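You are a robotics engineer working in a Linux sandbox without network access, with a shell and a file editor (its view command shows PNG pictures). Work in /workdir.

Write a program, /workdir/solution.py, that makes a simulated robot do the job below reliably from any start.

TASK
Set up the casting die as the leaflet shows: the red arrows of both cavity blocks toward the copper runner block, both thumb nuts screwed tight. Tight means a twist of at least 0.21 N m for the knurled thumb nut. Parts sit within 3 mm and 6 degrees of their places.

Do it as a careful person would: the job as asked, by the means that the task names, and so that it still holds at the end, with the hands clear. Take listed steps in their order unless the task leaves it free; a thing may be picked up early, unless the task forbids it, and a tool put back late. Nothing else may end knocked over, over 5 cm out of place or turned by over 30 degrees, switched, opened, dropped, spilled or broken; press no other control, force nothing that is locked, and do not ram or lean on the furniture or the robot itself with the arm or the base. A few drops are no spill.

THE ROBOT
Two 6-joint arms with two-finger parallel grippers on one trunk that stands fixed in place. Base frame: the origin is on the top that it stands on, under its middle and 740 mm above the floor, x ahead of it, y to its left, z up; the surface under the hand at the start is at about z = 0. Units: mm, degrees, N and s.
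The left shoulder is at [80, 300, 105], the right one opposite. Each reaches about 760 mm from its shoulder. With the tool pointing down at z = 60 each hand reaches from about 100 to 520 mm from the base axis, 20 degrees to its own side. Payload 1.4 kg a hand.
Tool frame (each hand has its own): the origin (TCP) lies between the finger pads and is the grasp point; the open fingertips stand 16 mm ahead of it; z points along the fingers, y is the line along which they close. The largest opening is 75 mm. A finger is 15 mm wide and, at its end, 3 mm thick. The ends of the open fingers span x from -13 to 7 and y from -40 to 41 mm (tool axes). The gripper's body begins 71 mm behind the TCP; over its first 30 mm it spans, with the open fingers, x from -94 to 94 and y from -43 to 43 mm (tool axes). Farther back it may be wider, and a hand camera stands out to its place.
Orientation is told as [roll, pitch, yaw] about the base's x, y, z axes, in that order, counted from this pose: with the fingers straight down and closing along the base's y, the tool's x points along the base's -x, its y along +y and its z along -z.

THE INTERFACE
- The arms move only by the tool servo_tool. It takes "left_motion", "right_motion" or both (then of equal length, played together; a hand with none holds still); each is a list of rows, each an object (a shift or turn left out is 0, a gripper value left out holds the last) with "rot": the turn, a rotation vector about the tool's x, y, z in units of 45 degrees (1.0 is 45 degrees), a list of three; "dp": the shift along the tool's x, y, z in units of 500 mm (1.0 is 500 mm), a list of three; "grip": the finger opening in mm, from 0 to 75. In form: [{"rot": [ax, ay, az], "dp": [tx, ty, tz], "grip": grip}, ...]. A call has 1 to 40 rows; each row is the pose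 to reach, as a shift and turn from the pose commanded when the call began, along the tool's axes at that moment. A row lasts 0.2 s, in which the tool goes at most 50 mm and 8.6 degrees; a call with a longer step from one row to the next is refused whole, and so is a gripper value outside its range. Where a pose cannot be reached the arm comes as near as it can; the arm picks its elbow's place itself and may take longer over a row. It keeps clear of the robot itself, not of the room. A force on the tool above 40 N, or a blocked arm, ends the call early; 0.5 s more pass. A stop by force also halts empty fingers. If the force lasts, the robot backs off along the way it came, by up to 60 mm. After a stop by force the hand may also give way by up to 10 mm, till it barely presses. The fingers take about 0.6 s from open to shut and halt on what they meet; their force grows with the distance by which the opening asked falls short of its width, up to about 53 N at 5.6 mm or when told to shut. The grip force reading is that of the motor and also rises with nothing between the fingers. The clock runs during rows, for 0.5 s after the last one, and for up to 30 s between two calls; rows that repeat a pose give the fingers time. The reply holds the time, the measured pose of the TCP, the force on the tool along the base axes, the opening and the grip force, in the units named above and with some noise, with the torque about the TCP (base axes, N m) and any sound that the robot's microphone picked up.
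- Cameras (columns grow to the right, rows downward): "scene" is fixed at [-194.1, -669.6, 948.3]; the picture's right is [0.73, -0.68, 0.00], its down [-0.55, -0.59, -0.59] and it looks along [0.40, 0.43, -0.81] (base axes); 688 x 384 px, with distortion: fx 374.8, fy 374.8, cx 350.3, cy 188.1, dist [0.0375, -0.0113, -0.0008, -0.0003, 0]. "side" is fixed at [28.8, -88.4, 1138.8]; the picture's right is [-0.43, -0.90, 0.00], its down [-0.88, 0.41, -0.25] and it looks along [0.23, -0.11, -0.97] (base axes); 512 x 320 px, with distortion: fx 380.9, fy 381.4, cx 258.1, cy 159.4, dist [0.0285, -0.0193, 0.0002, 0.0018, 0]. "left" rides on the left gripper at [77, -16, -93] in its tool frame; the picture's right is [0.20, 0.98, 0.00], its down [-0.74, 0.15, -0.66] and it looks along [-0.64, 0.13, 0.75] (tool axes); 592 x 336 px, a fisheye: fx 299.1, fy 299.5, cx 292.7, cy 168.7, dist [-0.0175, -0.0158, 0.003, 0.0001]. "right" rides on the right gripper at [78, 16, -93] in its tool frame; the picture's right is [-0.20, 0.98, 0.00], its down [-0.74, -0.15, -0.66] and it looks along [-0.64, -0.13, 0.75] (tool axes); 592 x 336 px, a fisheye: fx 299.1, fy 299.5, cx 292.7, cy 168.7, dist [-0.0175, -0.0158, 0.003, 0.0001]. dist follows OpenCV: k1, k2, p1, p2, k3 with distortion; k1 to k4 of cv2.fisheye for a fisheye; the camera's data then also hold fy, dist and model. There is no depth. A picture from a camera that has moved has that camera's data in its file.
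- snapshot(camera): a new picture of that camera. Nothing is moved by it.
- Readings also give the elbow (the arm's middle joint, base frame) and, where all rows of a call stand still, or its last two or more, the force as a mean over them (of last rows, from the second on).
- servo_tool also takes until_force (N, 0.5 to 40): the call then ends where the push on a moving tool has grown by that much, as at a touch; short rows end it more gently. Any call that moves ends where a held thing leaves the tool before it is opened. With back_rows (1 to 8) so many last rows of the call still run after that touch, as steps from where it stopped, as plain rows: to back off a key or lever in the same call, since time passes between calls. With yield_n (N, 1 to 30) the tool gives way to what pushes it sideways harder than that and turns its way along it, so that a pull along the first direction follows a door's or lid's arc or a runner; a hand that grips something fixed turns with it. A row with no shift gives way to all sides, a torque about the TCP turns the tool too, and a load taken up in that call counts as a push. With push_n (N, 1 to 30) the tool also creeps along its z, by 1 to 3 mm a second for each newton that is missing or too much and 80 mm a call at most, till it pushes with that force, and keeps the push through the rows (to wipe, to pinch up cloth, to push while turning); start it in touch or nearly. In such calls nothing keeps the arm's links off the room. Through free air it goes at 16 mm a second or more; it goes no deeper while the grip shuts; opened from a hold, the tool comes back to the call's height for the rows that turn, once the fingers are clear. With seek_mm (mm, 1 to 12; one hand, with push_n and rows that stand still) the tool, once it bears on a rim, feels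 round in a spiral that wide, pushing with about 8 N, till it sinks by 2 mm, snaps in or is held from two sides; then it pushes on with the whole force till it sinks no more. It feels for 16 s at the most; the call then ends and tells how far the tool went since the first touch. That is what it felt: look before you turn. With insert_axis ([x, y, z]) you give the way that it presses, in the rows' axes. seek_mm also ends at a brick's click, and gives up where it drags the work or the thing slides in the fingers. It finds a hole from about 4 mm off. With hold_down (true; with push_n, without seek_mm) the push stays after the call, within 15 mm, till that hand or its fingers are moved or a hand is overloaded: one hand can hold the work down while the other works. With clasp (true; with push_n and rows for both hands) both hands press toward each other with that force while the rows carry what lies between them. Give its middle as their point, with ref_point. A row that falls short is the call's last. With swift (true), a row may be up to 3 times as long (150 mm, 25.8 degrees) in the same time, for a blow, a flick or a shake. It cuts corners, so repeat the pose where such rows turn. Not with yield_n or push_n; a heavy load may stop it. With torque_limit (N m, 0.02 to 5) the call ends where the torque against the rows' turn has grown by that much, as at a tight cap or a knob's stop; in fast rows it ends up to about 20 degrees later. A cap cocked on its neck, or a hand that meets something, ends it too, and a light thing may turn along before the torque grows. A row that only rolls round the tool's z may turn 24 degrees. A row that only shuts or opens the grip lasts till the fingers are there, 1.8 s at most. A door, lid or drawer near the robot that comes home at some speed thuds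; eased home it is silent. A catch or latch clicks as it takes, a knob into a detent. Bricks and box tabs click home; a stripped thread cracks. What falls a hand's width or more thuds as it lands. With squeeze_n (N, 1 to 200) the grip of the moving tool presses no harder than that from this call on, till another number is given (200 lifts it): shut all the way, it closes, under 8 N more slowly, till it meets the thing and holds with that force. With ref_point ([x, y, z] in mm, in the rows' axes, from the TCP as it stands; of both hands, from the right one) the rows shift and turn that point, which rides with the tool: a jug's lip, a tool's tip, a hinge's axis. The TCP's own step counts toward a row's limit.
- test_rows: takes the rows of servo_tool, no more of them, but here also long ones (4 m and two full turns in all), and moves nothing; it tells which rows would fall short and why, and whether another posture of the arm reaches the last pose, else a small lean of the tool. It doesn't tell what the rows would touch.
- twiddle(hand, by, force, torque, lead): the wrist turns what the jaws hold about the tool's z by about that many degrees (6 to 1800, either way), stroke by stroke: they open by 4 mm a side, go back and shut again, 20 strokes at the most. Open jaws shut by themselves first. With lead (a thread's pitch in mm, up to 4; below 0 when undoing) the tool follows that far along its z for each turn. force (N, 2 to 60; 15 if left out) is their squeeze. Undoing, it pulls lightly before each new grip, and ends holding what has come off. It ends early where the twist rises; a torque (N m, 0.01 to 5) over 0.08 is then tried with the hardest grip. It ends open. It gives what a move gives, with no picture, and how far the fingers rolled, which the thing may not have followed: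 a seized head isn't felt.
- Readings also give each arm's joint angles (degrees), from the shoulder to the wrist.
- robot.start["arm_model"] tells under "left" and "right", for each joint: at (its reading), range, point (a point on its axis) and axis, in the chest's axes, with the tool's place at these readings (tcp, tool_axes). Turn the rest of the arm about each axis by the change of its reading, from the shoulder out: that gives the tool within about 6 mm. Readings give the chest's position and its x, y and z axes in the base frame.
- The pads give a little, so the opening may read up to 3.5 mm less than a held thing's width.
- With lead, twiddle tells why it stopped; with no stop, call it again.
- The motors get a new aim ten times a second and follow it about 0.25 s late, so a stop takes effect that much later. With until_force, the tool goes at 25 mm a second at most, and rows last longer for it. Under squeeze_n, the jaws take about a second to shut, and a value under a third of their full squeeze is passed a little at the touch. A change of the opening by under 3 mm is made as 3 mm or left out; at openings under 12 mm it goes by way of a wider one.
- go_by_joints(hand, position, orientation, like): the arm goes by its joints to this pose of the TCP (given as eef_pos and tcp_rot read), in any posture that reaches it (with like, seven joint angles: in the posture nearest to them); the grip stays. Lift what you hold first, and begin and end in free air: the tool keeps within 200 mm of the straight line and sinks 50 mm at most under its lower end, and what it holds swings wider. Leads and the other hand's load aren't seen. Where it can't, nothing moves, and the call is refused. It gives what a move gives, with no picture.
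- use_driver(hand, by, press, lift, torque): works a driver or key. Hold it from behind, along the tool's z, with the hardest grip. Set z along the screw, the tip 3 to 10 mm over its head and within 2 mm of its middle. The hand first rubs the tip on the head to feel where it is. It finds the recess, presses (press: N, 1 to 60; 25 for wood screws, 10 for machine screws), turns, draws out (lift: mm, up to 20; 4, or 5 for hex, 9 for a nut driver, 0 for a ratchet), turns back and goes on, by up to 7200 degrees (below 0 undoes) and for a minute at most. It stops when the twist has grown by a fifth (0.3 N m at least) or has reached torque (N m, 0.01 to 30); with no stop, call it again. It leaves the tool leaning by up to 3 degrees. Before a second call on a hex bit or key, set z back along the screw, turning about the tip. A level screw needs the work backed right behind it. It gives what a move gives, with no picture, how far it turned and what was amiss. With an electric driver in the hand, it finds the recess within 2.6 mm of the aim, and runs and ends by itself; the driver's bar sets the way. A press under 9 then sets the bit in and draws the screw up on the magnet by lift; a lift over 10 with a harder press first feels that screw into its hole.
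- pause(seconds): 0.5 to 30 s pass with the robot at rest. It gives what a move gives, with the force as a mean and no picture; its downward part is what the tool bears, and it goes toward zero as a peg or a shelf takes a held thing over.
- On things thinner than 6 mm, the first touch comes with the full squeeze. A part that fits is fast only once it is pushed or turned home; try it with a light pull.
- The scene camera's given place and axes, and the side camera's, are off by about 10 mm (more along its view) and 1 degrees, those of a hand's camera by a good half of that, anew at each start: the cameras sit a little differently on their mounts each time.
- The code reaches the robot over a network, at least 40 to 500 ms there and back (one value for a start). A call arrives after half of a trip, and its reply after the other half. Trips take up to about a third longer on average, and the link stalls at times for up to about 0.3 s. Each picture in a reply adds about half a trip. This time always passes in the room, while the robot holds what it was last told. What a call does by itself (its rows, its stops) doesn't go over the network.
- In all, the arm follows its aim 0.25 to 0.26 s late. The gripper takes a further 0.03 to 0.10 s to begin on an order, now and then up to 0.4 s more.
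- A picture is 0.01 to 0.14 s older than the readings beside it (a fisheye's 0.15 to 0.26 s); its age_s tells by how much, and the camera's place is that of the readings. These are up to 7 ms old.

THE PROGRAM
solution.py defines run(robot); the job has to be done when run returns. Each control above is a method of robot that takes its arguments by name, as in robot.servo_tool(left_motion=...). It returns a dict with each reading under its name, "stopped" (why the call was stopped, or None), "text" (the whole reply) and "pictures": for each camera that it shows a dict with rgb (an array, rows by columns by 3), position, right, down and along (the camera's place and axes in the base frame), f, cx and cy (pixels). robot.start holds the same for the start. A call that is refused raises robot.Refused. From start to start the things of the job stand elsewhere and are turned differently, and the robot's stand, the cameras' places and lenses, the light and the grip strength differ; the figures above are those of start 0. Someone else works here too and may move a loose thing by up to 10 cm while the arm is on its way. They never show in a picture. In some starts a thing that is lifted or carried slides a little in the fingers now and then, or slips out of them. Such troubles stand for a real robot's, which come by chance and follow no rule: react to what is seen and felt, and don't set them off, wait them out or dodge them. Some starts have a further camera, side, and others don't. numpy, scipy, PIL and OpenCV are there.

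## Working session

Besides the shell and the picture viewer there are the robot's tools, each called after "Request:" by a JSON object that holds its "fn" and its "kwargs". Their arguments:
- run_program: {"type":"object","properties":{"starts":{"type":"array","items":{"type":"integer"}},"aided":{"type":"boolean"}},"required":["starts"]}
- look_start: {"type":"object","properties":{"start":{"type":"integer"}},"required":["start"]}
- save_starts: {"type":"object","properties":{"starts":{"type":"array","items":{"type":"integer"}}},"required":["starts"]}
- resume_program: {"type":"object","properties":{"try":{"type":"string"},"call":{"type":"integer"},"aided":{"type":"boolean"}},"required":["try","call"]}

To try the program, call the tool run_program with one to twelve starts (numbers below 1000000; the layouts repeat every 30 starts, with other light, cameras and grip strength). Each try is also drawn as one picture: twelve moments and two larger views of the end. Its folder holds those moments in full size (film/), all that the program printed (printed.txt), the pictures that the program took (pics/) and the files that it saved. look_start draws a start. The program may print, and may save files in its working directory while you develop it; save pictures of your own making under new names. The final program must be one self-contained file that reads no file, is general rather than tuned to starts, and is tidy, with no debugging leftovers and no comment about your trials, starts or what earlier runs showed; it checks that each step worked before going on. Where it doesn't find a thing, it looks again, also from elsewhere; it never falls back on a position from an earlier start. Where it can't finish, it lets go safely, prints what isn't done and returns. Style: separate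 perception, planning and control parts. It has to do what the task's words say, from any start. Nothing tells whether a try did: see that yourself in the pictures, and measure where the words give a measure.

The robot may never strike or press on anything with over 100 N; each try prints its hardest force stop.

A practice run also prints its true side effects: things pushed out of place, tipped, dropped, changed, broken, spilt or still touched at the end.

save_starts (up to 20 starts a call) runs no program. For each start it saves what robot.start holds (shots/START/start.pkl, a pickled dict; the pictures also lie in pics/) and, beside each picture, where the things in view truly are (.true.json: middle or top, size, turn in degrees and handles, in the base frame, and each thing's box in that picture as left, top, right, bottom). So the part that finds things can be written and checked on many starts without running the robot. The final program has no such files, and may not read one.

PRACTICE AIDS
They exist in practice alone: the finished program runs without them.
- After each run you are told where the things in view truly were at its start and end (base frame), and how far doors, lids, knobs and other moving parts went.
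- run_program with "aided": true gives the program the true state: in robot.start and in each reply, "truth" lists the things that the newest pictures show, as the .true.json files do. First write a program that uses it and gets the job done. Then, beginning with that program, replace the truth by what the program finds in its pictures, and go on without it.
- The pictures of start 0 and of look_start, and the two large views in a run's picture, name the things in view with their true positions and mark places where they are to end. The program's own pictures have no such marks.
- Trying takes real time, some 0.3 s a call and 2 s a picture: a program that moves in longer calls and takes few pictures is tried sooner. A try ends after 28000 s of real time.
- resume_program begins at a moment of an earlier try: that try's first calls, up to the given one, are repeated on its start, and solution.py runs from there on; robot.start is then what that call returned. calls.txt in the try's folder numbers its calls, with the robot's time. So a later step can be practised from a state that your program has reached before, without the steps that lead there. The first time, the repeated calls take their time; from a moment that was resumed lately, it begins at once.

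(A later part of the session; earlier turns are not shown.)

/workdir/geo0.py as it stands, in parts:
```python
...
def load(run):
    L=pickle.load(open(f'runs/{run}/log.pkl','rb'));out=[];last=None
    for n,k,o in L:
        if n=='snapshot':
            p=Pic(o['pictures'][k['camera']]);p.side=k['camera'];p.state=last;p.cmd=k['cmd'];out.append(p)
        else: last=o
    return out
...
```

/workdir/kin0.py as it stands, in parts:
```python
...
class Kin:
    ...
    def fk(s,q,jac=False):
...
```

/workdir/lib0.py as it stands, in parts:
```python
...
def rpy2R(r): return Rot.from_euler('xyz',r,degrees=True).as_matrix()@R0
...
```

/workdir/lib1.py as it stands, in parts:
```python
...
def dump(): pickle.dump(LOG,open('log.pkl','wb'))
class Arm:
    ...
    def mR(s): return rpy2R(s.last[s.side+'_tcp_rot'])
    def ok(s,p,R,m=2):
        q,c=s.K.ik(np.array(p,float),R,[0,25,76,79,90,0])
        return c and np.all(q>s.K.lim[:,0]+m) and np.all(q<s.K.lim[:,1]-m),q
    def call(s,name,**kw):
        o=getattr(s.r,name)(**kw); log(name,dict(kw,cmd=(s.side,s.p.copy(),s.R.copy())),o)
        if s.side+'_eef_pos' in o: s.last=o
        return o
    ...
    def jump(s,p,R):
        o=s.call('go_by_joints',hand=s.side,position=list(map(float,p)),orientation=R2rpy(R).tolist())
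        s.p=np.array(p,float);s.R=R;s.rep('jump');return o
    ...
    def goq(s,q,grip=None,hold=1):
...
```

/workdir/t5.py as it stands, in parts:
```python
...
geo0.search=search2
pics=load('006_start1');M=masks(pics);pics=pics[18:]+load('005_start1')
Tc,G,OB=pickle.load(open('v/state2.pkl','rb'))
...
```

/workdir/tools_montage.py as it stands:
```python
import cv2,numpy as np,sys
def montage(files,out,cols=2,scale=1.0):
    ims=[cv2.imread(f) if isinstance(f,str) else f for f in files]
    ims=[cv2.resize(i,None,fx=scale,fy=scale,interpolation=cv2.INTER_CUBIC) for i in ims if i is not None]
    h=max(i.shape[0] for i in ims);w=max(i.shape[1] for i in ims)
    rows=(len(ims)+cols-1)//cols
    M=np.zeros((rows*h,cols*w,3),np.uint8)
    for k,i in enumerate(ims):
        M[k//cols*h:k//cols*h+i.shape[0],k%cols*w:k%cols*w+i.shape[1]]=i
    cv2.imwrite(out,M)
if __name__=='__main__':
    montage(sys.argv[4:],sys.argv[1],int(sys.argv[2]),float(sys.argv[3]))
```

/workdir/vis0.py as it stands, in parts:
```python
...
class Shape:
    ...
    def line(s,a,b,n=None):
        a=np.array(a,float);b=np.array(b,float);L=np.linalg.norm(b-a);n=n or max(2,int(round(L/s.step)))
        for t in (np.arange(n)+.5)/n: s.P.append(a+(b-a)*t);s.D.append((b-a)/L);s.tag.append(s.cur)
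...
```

Request:
{"fn": "run_program", "kwargs": {"starts": [1,7,12]}}

```text
start 1: the program ran to its end; ended at 99 s after 117 calls; force stops 0; side effects: none; picture: runs/007_start1/film.png
truly, at the start (base frame, mm): copper runner block middle [484.0, 273.0, 19.0], turned 47.0 degrees; cavity block middle [136.0, 31.0, 10.0], turned 99.0 degrees; slot core middle [241.0, 356.0, 10.0], turned -88.0 degrees; cover block middle [133.0, -86.0, 6.0], turned -136.0 degrees; thick washer middle [289.0, 301.0, 6.0], turned 78.0 degrees; cavity block middle [274.0, -348.0, 10.0], turned -77.0 degrees; slot core middle [454.0, -184.0, 10.0], turned -73.0 degrees; cover block middle [152.0, -213.0, 6.0], turned 54.0 degrees; thick washer middle [378.0, -294.0, 6.0], turned -66.0 degrees; guide pillar middle [265.0, -440.0, 35.0], turned -114.0 degrees; guide pillar middle [311.0, -460.0, 35.0], turned -114.0 degrees; clamp plate middle [422.0, 65.0, 6.0], turned 81.0 degrees; sprue bush middle [367.0, -144.0, 12.0], turned 50.0 degrees; pouring cone middle [451.0, -330.0, 18.0], turned 121.0 degrees; knurled thumb nut middle [191.0, 121.0, 7.0], turned -100.0 degrees; knurled thumb nut middle [151.0, -487.0, 7.0], turned 11.0 degrees
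truly, at the end (base frame, mm): copper runner block middle [484.0, 273.0, 19.0], turned 47.0 degrees; cavity block middle [136.0, 31.0, 10.0], turned 99.0 degrees; slot core middle [241.0, 356.0, 10.0], turned -88.0 degrees; cover block middle [133.0, -86.0, 6.0], turned -136.0 degrees; thick washer middle [289.0, 301.0, 6.0], turned 78.0 degrees; cavity block middle [274.0, -348.0, 10.0], turned -77.0 degrees; slot core middle [454.0, -184.0, 10.0], turned -73.0 degrees; cover block middle [152.0, -213.0, 6.0], turned 54.0 degrees; thick washer middle [378.0, -294.0, 6.0], turned -66.0 degrees; guide pillar middle [265.0, -440.0, 35.0], turned -114.0 degrees; guide pillar middle [311.0, -460.0, 35.0], turned -114.0 degrees; clamp plate middle [422.0, 65.0, 6.0], turned 81.0 degrees; sprue bush middle [367.0, -144.0, 12.0], turned 50.0 degrees; pouring cone middle [451.0, -330.0, 18.0], turned 121.0 degrees; knurled thumb nut middle [191.0, 121.0, 7.0], turned -100.0 degrees; knurled thumb nut middle [151.0, -487.0, 7.0], turned 11.0 degrees
0.68  0.34  0.6   0.73]
 [ 0.3   0.46 -0.7   0.66  0.33  0.6   0.65]
 [ 0.45  0.53 -0.7   0.68  0.36  0.6   0.73]
 [ 0.6   0.56 -0.72  0.74  0.54  0.62  0.76]
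 [ 0.75  0.67 -0.12  0.69  0.51  0.7   0.77]
 [ 0.9   0.7  -0.11  0.69  0.51  0.7   0.8 ]
 [ 1.05  0.73  0.15  0.66  0.52  0.75  0.73]
 [ 1.2   0.75  0.1   0.84  0.8   0.77  0.74]
 [ 1.35  0.91  0.58  0.84  0.85  0.73  0.81]
 [ 1.5   1.    0.57  0.93  0.99  0.8   0.9 ]
 [ 1.65  1.03  0.57  1.15  1.3   0.74  0.93]
 [ 1.8   1.46  0.57  1.69  1.74  0.94  1.16]
 [ 1.95  1.46  0.74  1.74  1.87  1.    1.37]
 [ 2.1   1.72  0.67  1.95  2.06  1.22  1.42]
 [ 2.25  1.82  1.42  2.03  2.15  1.42  1.83]
 [ 2.4   2.1   1.52  1.97  2.09  1.61  2.01]
 [ 2.55  2.14  1.44  2.1   2.21  1.69  1.95]
 [ 2.7   2.28  1.54  1.98  2.18  1.69  2.19]
 [ 2.85  2.63  1.86  2.13  2.37  2.15  2.35]
 [ 3.    2.62  1.82  2.48  2.68  2.15  2.44]
 [ 3.    2.67  1.79  2.55  2.78  2.23  2.48]
 [ 2.85  2.66  1.91  2.44  2.64  2.21  2.48]
 [ 2.7   2.66  1.89  2.47  2.65  2.21  2.48]
 [ 2.55  2.54  1.91  2.44  2.58  2.13  2.45]
 [ 2.4   2.4   1.94  2.42  2.59  2.13  2.41]
 [ 2.25  2.36  1.98  2.35  2.43  2.11  2.38]
 [ 2.1   2.33  1.95  2.37  2.42  2.11  2.36]
 [ 1.95  2.32  1.93  2.39  2.41  2.12  2.34]
 [ 1.8   2.27  1.87  2.48  2.44  2.11  2.39]
 [ 1.65  2.19  1.9   2.43  2.36  2.04  2.32]
 [ 1.5   2.15  1.86  2.4   2.15  2.02  2.38]
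 [ 1.35  1.89  1.81  2.49  1.98  2.07  2.22]
 [ 1.2   1.77  1.94  2.04  1.61  1.99  2.11]
 [ 1.05  1.6   1.91  2.08  1.51  1.72  1.65]
 [ 0.9   1.49  1.87  2.09  1.49  1.72  1.64]
 [ 0.75  1.06  1.83  1.99  1.33  1.37  1.41]
 [ 0.6   1.05  1.84  1.68  1.11  1.31  1.29]
 [ 0.45  1.05  1.77  1.29  0.79  1.32  1.29]
 [ 0.3   0.8   1.86  0.8   0.42  1.05  1.13]
 [ 0.15  0.5   1.61  0.91  0.45  0.79  0.93]
 [ 0.    0.42  1.47  0.81  0.29  0.74  0.65]
 [-0.15  0.37  1.15  0.93  0.31  0.69  0.49]
 [-0.3   0.2   1.2   0.11 -0.21  0.36  0.51]
 [-0.45  0.01  0.63  0.22 -0.09  0.28  0.02]
 [-0.6  -0.05  0.65  0.18 -0.18  0.2  -0.04]
 [-0.75 -0.36  0.47  0.15 -0.22 -0.21 -0.15]
 [-0.9  -0.38  0.51  0.05 -0.55 -0.23 -0.18]
 [-1.   -0.51  0.47 -0.22 -0.73 -0.22 -0.3 ]
 [-1.   -0.51  0.44 -0.21 -0.74 -0.22 -0.3 ]
 [ 1.    0.75  0.5   0.69  0.53  0.15  0.45]
 [ 1.    0.77  0.6   0.57  0.43  0.36  0.57]
 [-2.   -1.63 -0.87 -0.64 -0.95 -0.88 -0.93]
 [-2.   -1.69 -1.2  -1.03 -1.53 -1.16 -1.28]
 [ 2.    1.95  1.01  1.71  1.14  0.9   1.27]
 [ 0.    0.48  0.98  1.15  0.61  0.98  1.1 ]
 [ 0.    0.44  0.97  0.93  0.32  0.91  0.96]]

start 7: the program ran to its end; ended at 103 s after 117 calls; force stops 0; side effects: none; picture: runs/007_start7/film.png
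truly, at the start (base frame, mm): copper runner block middle [466.0, 620.0, 19.0], turned -101.0 degrees; cavity block middle [235.0, 670.0, 10.0], turned 12.0 degrees; slot core middle [143.0, 542.0, 10.0], turned 34.0 degrees; cover block middle [384.0, 433.0, 6.0], turned -11.0 degrees; thick washer middle [122.0, 399.0, 6.0], turned 163.0 degrees; cavity block middle [349.0, 41.0, 10.0], turned -178.0 degrees; slot core middle [102.0, 102.0, 10.0], turned -88.0 degrees; cover block middle [377.0, -216.0, 6.0], turned -135.0 degrees; thick washer middle [144.0, -257.0, 6.0], turned 21.0 degrees; guide pillar middle [232.0, -35.0, 35.0], turned -89.0 degrees; guide pillar middle [282.0, -35.0, 35.0], turned -89.0 degrees; clamp plate middle [412.0, 250.0, 6.0], turned -97.0 degrees; sprue bush middle [458.0, -85.0, 12.0], turned 95.0 degrees; pouring cone middle [145.0, -146.0, 18.0], turned 76.0 degrees; knurled thumb nut middle [349.0, 589.0, 7.0], turned 85.0 degrees; knurled thumb nut middle [212.0, -105.0, 7.0], turned -151.0 degrees
truly, at the end (base frame, mm): copper runner block middle [466.0, 620.0, 19.0], turned -101.0 degrees; cavity block middle [235.0, 670.0, 10.0], turned 12.0 degrees; slot core middle [143.0, 542.0, 10.0], turned 34.0 degrees; cover block middle [384.0, 433.0, 6.0], turned -11.0 degrees; thick washer middle [122.0, 399.0, 6.0], turned 163.0 degrees; cavity block middle [349.0, 41.0, 10.0], turned -178.0 degrees; slot core middle [102.0, 102.0, 10.0], turned -88.0 degrees; cover block middle [377.0, -216.0, 6.0], turned -135.0 degrees; thick washer middle [144.0, -257.0, 6.0], turned 21.0 degrees; guide pillar middle [232.0, -35.0, 35.0], turned -89.0 degrees; guide pillar middle [282.0, -35.0, 35.0], turned -89.0 degrees; clamp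 plate middle [412.0, 250.0, 6.0], turned -97.0 degrees; sprue bush middle [458.0, -85.0, 12.0], turned 95.0 degrees; pouring cone middle [145.0, -146.0, 18.0], turned 76.0 degrees; knurled thumb nut middle [349.0, 589.0, 7.0], turned 85.0 degrees; knurled thumb nut middle [212.0, -105.0, 7.0], turned -151.0 degrees
1.37  0.68  0.39  0.75]
 [ 0.3   0.54 -1.03  1.54  0.83  0.39  0.74]
 [ 0.45  0.66 -0.48  1.4   0.8   0.49  0.86]
 [ 0.6   0.6  -0.49  1.41  0.88  0.42  0.8 ]
 [ 0.75  0.56 -0.27  1.44  0.91  0.47  0.76]
 [ 0.9   0.81 -0.09  1.3   0.88  0.54  0.81]
 [ 1.05  0.92  0.13  1.35  0.91  0.73  0.92]
 [ 1.2   0.89  0.15  1.35  1.01  0.66  0.89]
 [ 1.35  1.06  0.26  1.28  1.03  0.8   0.96]
 [ 1.5   1.07  0.24  1.41  1.28  0.82  0.97]
 [ 1.65  1.23  0.85  1.47  1.3   0.96  1.03]
 [ 1.8   1.3   0.9   1.42  1.3   0.96  1.1 ]
 [ 1.95  1.69  1.12  1.38  1.28  1.36  1.4 ]
 [ 2.1   1.74  1.07  1.47  1.53  1.45  1.54]
 [ 2.25  1.82  1.15  1.7   1.75  1.51  1.63]
 [ 2.4   1.92  1.48  1.71  1.88  1.56  1.63]
 [ 2.55  2.17  1.4   1.95  2.11  1.99  2.18]
 [ 2.7   2.32  1.77  1.78  2.01  2.09  2.33]
 [ 2.85  2.45  1.69  2.5   2.51  2.07  2.37]
 [ 3.    2.53  2.02  2.47  2.51  2.17  2.45]
 [ 3.    2.52  2.15  2.43  2.46  2.16  2.45]
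 [ 2.85  2.55  2.19  2.37  2.42  2.29  2.48]
 [ 2.7   2.53  2.14  2.45  2.45  2.3   2.46]
 [ 2.55  2.46  2.18  2.34  2.38  2.3   2.39]
 [ 2.4   2.49  2.13  2.41  2.4   2.3   2.42]
 [ 2.25  2.35  2.18  2.33  2.3   2.22  2.38]
 [ 2.1   2.31  2.15  2.35  2.29  2.22  2.34]
 [ 1.95  2.22  2.18  2.28  2.25  2.22  2.36]
 [ 1.8   2.21  2.08  2.4   2.28  2.22  2.34]
 [ 1.65  2.16  2.03  2.43  2.2   2.14  2.39]
 [ 1.5   2.    2.06  2.41  2.23  2.01  2.23]
 [ 1.35  1.91  2.05  2.37  2.03  1.99  2.14]
 [ 1.2   1.53  2.11  1.89  1.76  1.52  1.87]
 [ 1.05  1.51  2.08  1.88  1.67  1.45  1.75]
 [ 0.9   1.24  2.    1.97  1.69  1.31  1.58]
 [ 0.75  1.16  1.95  2.    1.61  1.24  1.4 ]
 [ 0.6   1.13  2.06  1.35  1.08  1.24  1.37]
 [ 0.45  1.06  1.69  1.14  0.96  1.02  0.99]
 [ 0.3   0.86  1.69  0.86  0.62  0.81  0.89]
 [ 0.15  0.78  1.68  0.83  0.58  0.8   0.91]
 [ 0.    0.2   1.55  0.79  0.53  0.33  0.52]
 [-0.15  0.18  1.47  0.8   0.48  0.19  0.4 ]
 [-0.3   0.06  1.36  0.53  0.18  0.13  0.37]
 [-0.45  0.    1.15  0.52  0.1   0.    0.31]
 [-0.6  -0.1   1.06 -0.2  -0.35 -0.03  0.21]
 [-0.75 -0.27  0.51 -0.2  -0.24 -0.19  0.03]
 [-0.9  -0.34  0.52 -0.34 -0.43 -0.26 -0.04]
 [-1.   -0.37  0.38 -0.14 -0.24 -0.25 -0.07]
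 [-1.   -0.39  0.38 -0.17 -0.26 -0.25 -0.09]
 [ 1.    0.78  0.45  1.05  0.77  0.22  0.39]
 [ 1.    0.8   0.45  1.07  0.77  0.36  0.7 ]
 [-2.   -1.64 -1.26  0.13 -0.42 -1.02 -1.04]
 [-2.   -1.67 -1.56  0.09 -0.83 -1.38 -1.47]
 [ 2.    1.89  0.87  1.99  1.4   1.05  1.3 ]
 [ 0.    0.19  0.84  1.61  0.89  0.78  0.61]
 [ 0.    0.13  0.86  1.46  0.64  0.49  0.35]]

start 12: the program ran to its end; ended at 100 s after 117 calls; force stops 0; side effects: none; picture: runs/007_start12/film.png
truly, at the start (base frame, mm): copper runner block middle [311.0, 314.0, 19.0], turned -144.0 degrees; cavity block middle [139.0, 401.0, 10.0], turned 31.0 degrees; slot core middle [464.0, -54.0, 10.0], turned 69.0 degrees; cover block middle [168.0, 69.0, 6.0], turned 119.0 degrees; thick washer middle [157.0, 210.0, 6.0], turned -168.0 degrees; cavity block middle [149.0, -56.0, 10.0], turned 62.0 degrees; slot core middle [571.0, -243.0, 10.0], turned 55.0 degrees; cover block middle [464.0, -382.0, 6.0], turned 167.0 degrees; thick washer middle [28.0, -140.0, 6.0], turned -86.0 degrees; guide pillar middle [203.0, -388.0, 35.0], turned -109.0 degrees; guide pillar middle [250.0, -404.0, 35.0], turned -109.0 degrees; clamp plate middle [397.0, -7.0, 6.0], turned -88.0 degrees; sprue bush middle [500.0, -274.0, 12.0], turned 174.0 degrees; pouring cone middle [247.0, -224.0, 18.0], turned -44.0 degrees; knurled thumb nut middle [379.0, 356.0, 7.0], turned -150.0 degrees; knurled thumb nut middle [372.0, -278.0, 7.0], turned -6.0 degrees
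truly, at the end (base frame, mm): copper runner block middle [311.0, 314.0, 19.0], turned -144.0 degrees; cavity block middle [139.0, 401.0, 10.0], turned 31.0 degrees; slot core middle [464.0, -54.0, 10.0], turned 69.0 degrees; cover block middle [168.0, 69.0, 6.0], turned 119.0 degrees; thick washer middle [157.0, 210.0, 6.0], turned -168.0 degrees; cavity block middle [149.0, -56.0, 10.0], turned 62.0 degrees; slot core middle [571.0, -243.0, 10.0], turned 55.0 degrees; cover block middle [464.0, -382.0, 6.0], turned 167.0 degrees; thick washer middle [28.0, -140.0, 6.0], turned -86.0 degrees; guide pillar middle [203.0, -388.0, 35.0], turned -109.0 degrees; guide pillar middle [250.0, -404.0, 35.0], turned -109.0 degrees; clamp plate middle [397.0, -7.0, 6.0], turned -88.0 degrees; sprue bush middle [500.0, -274.0, 12.0], turned 174.0 degrees; pouring cone middle [247.0, -224.0, 18.0], turned -44.0 degrees; knurled thumb nut middle [339.0, 429.0, 7.0], turned -149.0 degrees; knurled thumb nut middle [372.0, -278.0, 7.0], turned -6.0 degrees
1.17  0.69  0.19  0.16]
 [ 0.3   0.21 -1.08  1.25  0.78  0.27  0.31]
 [ 0.45  0.21 -0.48  1.32  0.81  0.28  0.21]
 [ 0.6   0.26 -0.44  1.25  0.79  0.28  0.26]
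 [ 0.75  0.32 -0.33  1.25  0.81  0.35  0.32]
 [ 0.9   0.45  0.03  1.2   0.77  0.38  0.35]
 [ 1.05  0.58  0.05  1.21  0.8   0.38  0.48]
 [ 1.2   0.66 -0.04  1.33  0.97  0.4   0.56]
 [ 1.35  0.96  0.77  1.21  0.93  0.61  0.77]
 [ 1.5   0.98  0.73  1.31  1.2   0.7   0.79]
 [ 1.65  1.12  0.72  1.34  1.49  0.72  0.92]
 [ 1.8   1.43  0.89  1.32  1.47  0.99  1.13]
 [ 1.95  1.62  0.89  1.48  1.59  1.27  1.52]
 [ 2.1   1.74  0.91  1.74  1.85  1.4   1.74]
 [ 2.25  2.13  1.13  1.9   1.91  1.65  2.04]
 [ 2.4   2.12  1.12  2.03  2.23  1.74  2.02]
 [ 2.55  2.14  1.59  2.23  2.32  1.82  2.05]
 [ 2.7   2.38  1.57  2.32  2.35  2.09  2.2 ]
 [ 2.85  2.41  1.6   2.36  2.42  2.09  2.22]
 [ 3.    2.7   1.7   2.53  2.73  2.31  2.41]
 [ 3.    2.76  1.78  2.52  2.71  2.36  2.57]
 [ 2.85  2.77  1.74  2.58  2.74  2.37  2.48]
 [ 2.7   2.71  1.76  2.57  2.67  2.43  2.52]
 [ 2.55  2.56  1.72  2.83  2.83  2.35  2.47]
 [ 2.4   2.54  1.82  2.71  2.67  2.33  2.46]
 [ 2.25  2.45  1.84  2.63  2.47  2.31  2.47]
 [ 2.1   2.44  1.77  2.72  2.48  2.31  2.46]
 [ 1.95  2.37  1.79  2.52  2.03  2.28  2.4 ]
 [ 1.8   2.29  1.8   2.48  2.    2.28  2.42]
 [ 1.65  2.1   1.8   2.32  1.86  2.14  2.34]
 [ 1.5   1.91  1.85  2.23  1.64  1.91  2.25]
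 [ 1.35  1.87  1.76  2.05  1.51  1.93  2.21]
 [ 1.2   1.72  1.81  1.91  1.4   1.59  1.76]
 [ 1.05  1.67  1.78  1.93  1.32  1.65  1.81]
 [ 0.9   1.34  1.7   1.93  1.34  1.45  1.58]
 [ 0.75  1.32  1.72  1.69  1.25  1.47  1.55]
 [ 0.6   1.09  1.69  1.16  0.86  1.35  1.32]
 [ 0.45  1.05  1.71  1.12  0.77  1.28  1.28]
 [ 0.3   0.81  1.67  1.15  0.66  0.99  1.04]
 [ 0.15  0.64  1.27  0.99  0.43  0.6   0.76]
 [ 0.    0.46  1.18  0.95  0.45  0.48  0.57]
 [-0.15  0.4   1.17  0.62  0.26  0.5   0.52]
 [-0.3   0.22  1.1   0.69  0.2   0.28  0.54]
 [-0.45  0.04  1.09  0.37 -0.05  0.22  0.35]
 [-0.6  -0.22  0.5   0.18 -0.16 -0.07 -0.22]
 [-0.75 -0.32  0.47  0.1  -0.33 -0.28 -0.22]
 [-0.9  -0.51  0.44  0.08 -0.53 -0.29 -0.31]
 [-1.   -0.52  0.37  0.17 -0.64 -0.3  -0.42]
 [-1.   -0.82 -0.14  0.03 -0.7  -0.68 -0.52]
 [ 1.    0.7  -0.06  0.77  0.76  0.22  0.2 ]
 [ 1.    0.75 -0.03  1.02  1.04  0.22  0.25]
 [-2.   -1.55 -0.35 -1.06 -0.92 -0.96 -0.85]
 [-2.   -1.61 -0.49 -1.12 -1.38 -1.54 -1.22]
 [ 2.    1.76  0.75  1.89  1.32  1.07  1.07]
 [ 0.   -0.04  0.7   0.99  0.71  0.69  0.46]
 [ 0.   -0.12  0.66  1.01  0.51  0.33 -0.01]]
```

```bash
cd /workdir; cat >> lib1.py <<'E'
def _qs(s,Q,grip=None,**kw):
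    P=[s.K.fk(q) for q in Q]
    rows=[dict(dp=(s.R.T@(p-s.p)/500).tolist(),rot=(Rot.from_matrix(s.R.T@R).as_rotvec(degrees=True)/45).tolist()) for p,R in P]
    if grip is not None:
        for r in rows:r['grip']=grip
    o=s.call('servo_tool',**{s.side+'_motion':rows},**kw)
    s.p,s.R=P[-1]
    return o
Arm.qs=_qs
def _qm(s):
    q=s.q;p,R,J=s.K.fk(q,True)
    e=np.r_[s.mp-p,np.degrees(Rot.from_matrix(s.mR@R.T).as_rotvec())]
    J=J.copy();J[:3]*=np.pi/180
    A=np.r_[J/np.array([.08,.08,.08,.04,.04,.04])[:,None],np.eye(6)/.04]
    return q+np.linalg.lstsq(A,np.r_[e/np.array([.08,.08,.08,.04,.04,.04]),np.zeros(6)],rcond=None)[0]
Arm.qm=property(_qm)
E
cat > solution.py <<'E'
import sys,os
sys.path.insert(0,'/workdir')
from lib1 import *
def run(robot):
    L=Arm(robot,'left')
    L.jump([360,290,130],rpy2R([0,0,0]))
    L.verbose=False
    D={}
    rng=np.random.default_rng(1)
    q0=L.ok([370,280,110],rpy2R([0,0,0]))[1]
    L.goq(q0)
    def rec(k,ref):
        D.setdefault(k,[]).append(np.r_[L.qm-ref,L.mp-L.K.fk(ref)[0]])
    for i in range(6):
        L.call('pause',seconds=.5);rec('still',q0)
    s=np.array([1,1,-1,1,1,1.])
    for name,prof in (('A3',[-1.5,-3,-3,-3,-2,-1,0]),('A6',[-1.5,-3,-3,-3,-2.5,-2,-1.5,-1,-.5,0]),('A1',[-1.5,-3,-3,-3,0]),('Aease',[-1.5,-3,-3,-3,-2,-1.2,-.6,-.2,0])):
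        for i in range(8):
            q=q0+rng.normal(size=6)*.2
            L.qs([q+s*a for a in prof]+[q]);rec(name,q)
    for name,amp,rep in (('D1',np.linspace(2.2,.5,24),1),('D2',np.linspace(1.8,.4,18),2),('D1s',np.linspace(1.6,.5,12),1)):
        for i in range(8):
            q=q0+rng.normal(size=6)*.4
            L.qs([q+np.array([.55,1.25,1.05,.7,.9,.85])*s*a*(-1)**k for k,a in enumerate(amp) for _ in range(rep)]+[q]);rec(name,q)
    pickle.dump(D,open('D.pkl','wb'))
E
```

```text
(no output)
```

Request:
{"fn": "run_program", "kwargs": {"starts": [1,7]}}

```text
start 1: the program ran to its end; ended at 220 s after 64 calls; force stops 0; side effects: none; picture: runs/008_start1/film.png
truly, at the start (base frame, mm): copper runner block middle [484.0, 273.0, 19.0], turned 47.0 degrees; cavity block middle [136.0, 31.0, 10.0], turned 99.0 degrees; slot core middle [241.0, 356.0, 10.0], turned -88.0 degrees; cover block middle [133.0, -86.0, 6.0], turned -136.0 degrees; thick washer middle [289.0, 301.0, 6.0], turned 78.0 degrees; cavity block middle [274.0, -348.0, 10.0], turned -77.0 degrees; slot core middle [454.0, -184.0, 10.0], turned -73.0 degrees; cover block middle [152.0, -213.0, 6.0], turned 54.0 degrees; thick washer middle [378.0, -294.0, 6.0], turned -66.0 degrees; guide pillar middle [265.0, -440.0, 35.0], turned -114.0 degrees; guide pillar middle [311.0, -460.0, 35.0], turned -114.0 degrees; clamp plate middle [422.0, 65.0, 6.0], turned 81.0 degrees; sprue bush middle [367.0, -144.0, 12.0], turned 50.0 degrees; pouring cone middle [451.0, -330.0, 18.0], turned 121.0 degrees; knurled thumb nut middle [191.0, 121.0, 7.0], turned -100.0 degrees; knurled thumb nut middle [151.0, -487.0, 7.0], turned 11.0 degrees
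truly, at the end (base frame, mm): copper runner block middle [484.0, 273.0, 19.0], turned 47.0 degrees; cavity block middle [136.0, 31.0, 10.0], turned 99.0 degrees; slot core middle [241.0, 356.0, 10.0], turned -88.0 degrees; cover block middle [133.0, -86.0, 6.0], turned -136.0 degrees; thick washer middle [289.0, 301.0, 6.0], turned 78.0 degrees; cavity block middle [274.0, -348.0, 10.0], turned -77.0 degrees; slot core middle [454.0, -184.0, 10.0], turned -73.0 degrees; cover block middle [152.0, -213.0, 6.0], turned 54.0 degrees; thick washer middle [378.0, -294.0, 6.0], turned -66.0 degrees; guide pillar middle [265.0, -440.0, 35.0], turned -114.0 degrees; guide pillar middle [311.0, -460.0, 35.0], turned -114.0 degrees; clamp plate middle [422.0, 65.0, 6.0], turned 81.0 degrees; sprue bush middle [367.0, -144.0, 12.0], turned 50.0 degrees; pouring cone middle [451.0, -330.0, 18.0], turned 121.0 degrees; knurled thumb nut middle [191.0, 121.0, 7.0], turned -100.0 degrees; knurled thumb nut middle [151.0, -487.0, 7.0], turned 11.0 degrees
jump left cmd [360. 290. 130.] [0. 0. 0.] err [3.9 0.3 0.8] qerr [-0.36  0.64 -1.02  0.09 -0.7  -0.46] F [4.1, 0.7, 1.8] T [-0.08, -0.07, -0.05] gap 74.9 0.1 None 0.9

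start 7: the program ran to its end; ended at 222 s after 64 calls; force stops 0; side effects: none; picture: runs/008_start7/film.png
truly, at the start (base frame, mm): copper runner block middle [466.0, 620.0, 19.0], turned -101.0 degrees; cavity block middle [235.0, 670.0, 10.0], turned 12.0 degrees; slot core middle [143.0, 542.0, 10.0], turned 34.0 degrees; cover block middle [384.0, 433.0, 6.0], turned -11.0 degrees; thick washer middle [122.0, 399.0, 6.0], turned 163.0 degrees; cavity block middle [349.0, 41.0, 10.0], turned -178.0 degrees; slot core middle [102.0, 102.0, 10.0], turned -88.0 degrees; cover block middle [377.0, -216.0, 6.0], turned -135.0 degrees; thick washer middle [144.0, -257.0, 6.0], turned 21.0 degrees; guide pillar middle [232.0, -35.0, 35.0], turned -89.0 degrees; guide pillar middle [282.0, -35.0, 35.0], turned -89.0 degrees; clamp plate middle [412.0, 250.0, 6.0], turned -97.0 degrees; sprue bush middle [458.0, -85.0, 12.0], turned 95.0 degrees; pouring cone middle [145.0, -146.0, 18.0], turned 76.0 degrees; knurled thumb nut middle [349.0, 589.0, 7.0], turned 85.0 degrees; knurled thumb nut middle [212.0, -105.0, 7.0], turned -151.0 degrees
truly, at the end (base frame, mm): copper runner block middle [466.0, 620.0, 19.0], turned -101.0 degrees; cavity block middle [235.0, 670.0, 10.0], turned 12.0 degrees; slot core middle [143.0, 542.0, 10.0], turned 34.0 degrees; cover block middle [384.0, 433.0, 6.0], turned -11.0 degrees; thick washer middle [122.0, 399.0, 6.0], turned 163.0 degrees; cavity block middle [349.0, 41.0, 10.0], turned -178.0 degrees; slot core middle [102.0, 102.0, 10.0], turned -88.0 degrees; cover block middle [377.0, -216.0, 6.0], turned -135.0 degrees; thick washer middle [144.0, -257.0, 6.0], turned 21.0 degrees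; guide pillar middle [232.0, -35.0, 35.0], turned -89.0 degrees; guide pillar middle [282.0, -35.0, 35.0], turned -89.0 degrees; clamp plate middle [412.0, 250.0, 6.0], turned -97.0 degrees; sprue bush middle [458.0, -85.0, 12.0], turned 95.0 degrees; pouring cone middle [145.0, -146.0, 18.0], turned 76.0 degrees; knurled thumb nut middle [349.0, 589.0, 7.0], turned 85.0 degrees; knurled thumb nut middle [212.0, -105.0, 7.0], turned -151.0 degrees
jump left cmd [360. 290. 130.] [0. 0. 0.] err [3.9 1.3 0.4] qerr [-0.47  0.74 -1.13  0.2  -0.5  -0.57] F [3.3, 0.9, 2.7] T [-0.03, -0.06, -0.04] gap 75.1 0.0 None 0.9
```

```bash
cd /workdir; python3 - <<'E'
import pickle,numpy as np,glob
np.set_printoptions(precision=2,suppress=True,linewidth=200)
for f in sorted(glob.glob('runs/008*/D.pkl')):
    D=pickle.load(open(f,'rb'));print(f)
    for k,v in D.items(): print(k,'mean',np.mean(v,0),'sd',np.std(v,0))
E
```

```text
runs/008_start1/D.pkl
still mean [-0.32 -0.77 -0.58  0.59 -0.53 -0.55 -0.08  0.62  6.45] sd [0.01 0.01 0.03 0.01 0.   0.02 0.12 0.07 0.1 ]
A3 mean [-0.37 -0.88  0.98 -0.57 -0.71 -0.65 -1.88  0.53  0.47] sd [0.1  0.12 0.14 0.1  0.12 0.05 0.33 0.32 0.36]
A6 mean [-0.41 -0.98  1.06 -0.65 -0.69 -0.57 -1.92  0.78  0.62] sd [0.07 0.18 0.26 0.18 0.06 0.05 0.52 0.29 0.29]
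A1 mean [-0.24 -0.99  1.01 -0.67 -0.73 -0.65 -1.66 -0.23  0.86] sd [0.07 0.07 0.12 0.08 0.11 0.15 0.23 0.32 0.24]
Aease mean [-0.41 -0.95  1.   -0.57 -0.73 -0.56 -1.99  0.64  0.76] sd [0.09 0.14 0.15 0.12 0.09 0.12 0.21 0.32 0.18]
D1 mean [ 0.05  0.3   0.1  -0.07  0.01  0.05 -0.11 -0.27 -1.94] sd [0.08 0.08 0.08 0.07 0.07 0.04 0.4  0.38 0.28]
D2 mean [-0.02  0.24  0.13 -0.02  0.01  0.07 -0.42  0.07 -1.71] sd [0.06 0.09 0.08 0.04 0.06 0.07 0.35 0.35 0.21]
D1s mean [ 0.1   0.38 -0.01  0.03  0.08  0.2  -0.09 -0.5  -1.91] sd [0.13 0.22 0.15 0.12 0.16 0.14 0.7  0.74 1.34]
runs/008_start7/D.pkl
still mean [-0.34 -0.7  -0.68  0.72 -0.5  -0.62 -0.2   0.85  6.58] sd [0.02 0.01 0.03 0.02 0.02 0.02 0.08 0.05 0.13]
A3 mean [-0.33 -0.94  1.07 -0.73 -0.58 -0.55 -1.56  0.63  0.32] sd [0.15 0.21 0.23 0.14 0.18 0.17 0.63 0.57 0.49]
A6 mean [-0.43 -0.81  0.88 -0.57 -0.63 -0.42 -1.42  0.93  0.47] sd [0.16 0.2  0.22 0.13 0.1  0.15 0.57 0.8  0.62]
A1 mean [-0.24 -1.01  1.19 -0.87 -0.64 -0.59 -1.55 -0.01  0.14] sd [0.15 0.17 0.17 0.2  0.08 0.15 0.72 0.76 0.76]
Aease mean [-0.37 -0.95  0.99 -0.57 -0.58 -0.47 -1.89  0.8   0.78] sd [0.11 0.12 0.18 0.18 0.1  0.16 0.45 0.68 0.45]
D1 mean [ 0.05  0.27  0.22 -0.1   0.04  0.06 -0.48 -0.15 -2.24] sd [0.04 0.16 0.15 0.08 0.03 0.05 0.43 0.22 0.64]
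D2 mean [ 0.02  0.17  0.14 -0.01 -0.01  0.1  -0.52 -0.21 -1.42] sd [0.08 0.12 0.2  0.14 0.07 0.06 0.32 0.44 0.65]
D1s mean [ 0.03  0.36  0.04 -0.05  0.08  0.1   0.11 -0.04 -2.03] sd [0.15 0.2  0.18 0.17 0.09 0.12 0.68 0.72 1.44]
```

```bash
cd /workdir; python3 - <<'E'
from geo0 import *
from tools_montage import montage
pics=load('006_start1')[:18]
ims=[]
for i in (0,5):
    p=pics[i]
    im=cv2.resize(np.clip(255*(p.rgb[...,::-1]/130.)**.9,0,255).astype(np.uint8),None,fx=3.4,fy=3.4,interpolation=cv2.INTER_CUBIC)
    for x in range(0,592,20): cv2.putText(im,str(x),(int(x*3.4),300),0,.45,(0,0,255),1);cv2.line(im,(int(x*3.4+1),302),(int(x*3.4+1),312),(0,0,255))
    for y in range(100,336,20): cv2.putText(im,str(y),(1000,int(y*3.4)),0,.45,(0,0,255),1);cv2.line(im,(985,int(y*3.4+1)),(995,int(y*3.4+1)),(0,0,255))
    ims.append(im[280:])
montage(ims,'v/a.png',1)
E
```

```text
(no output)
```

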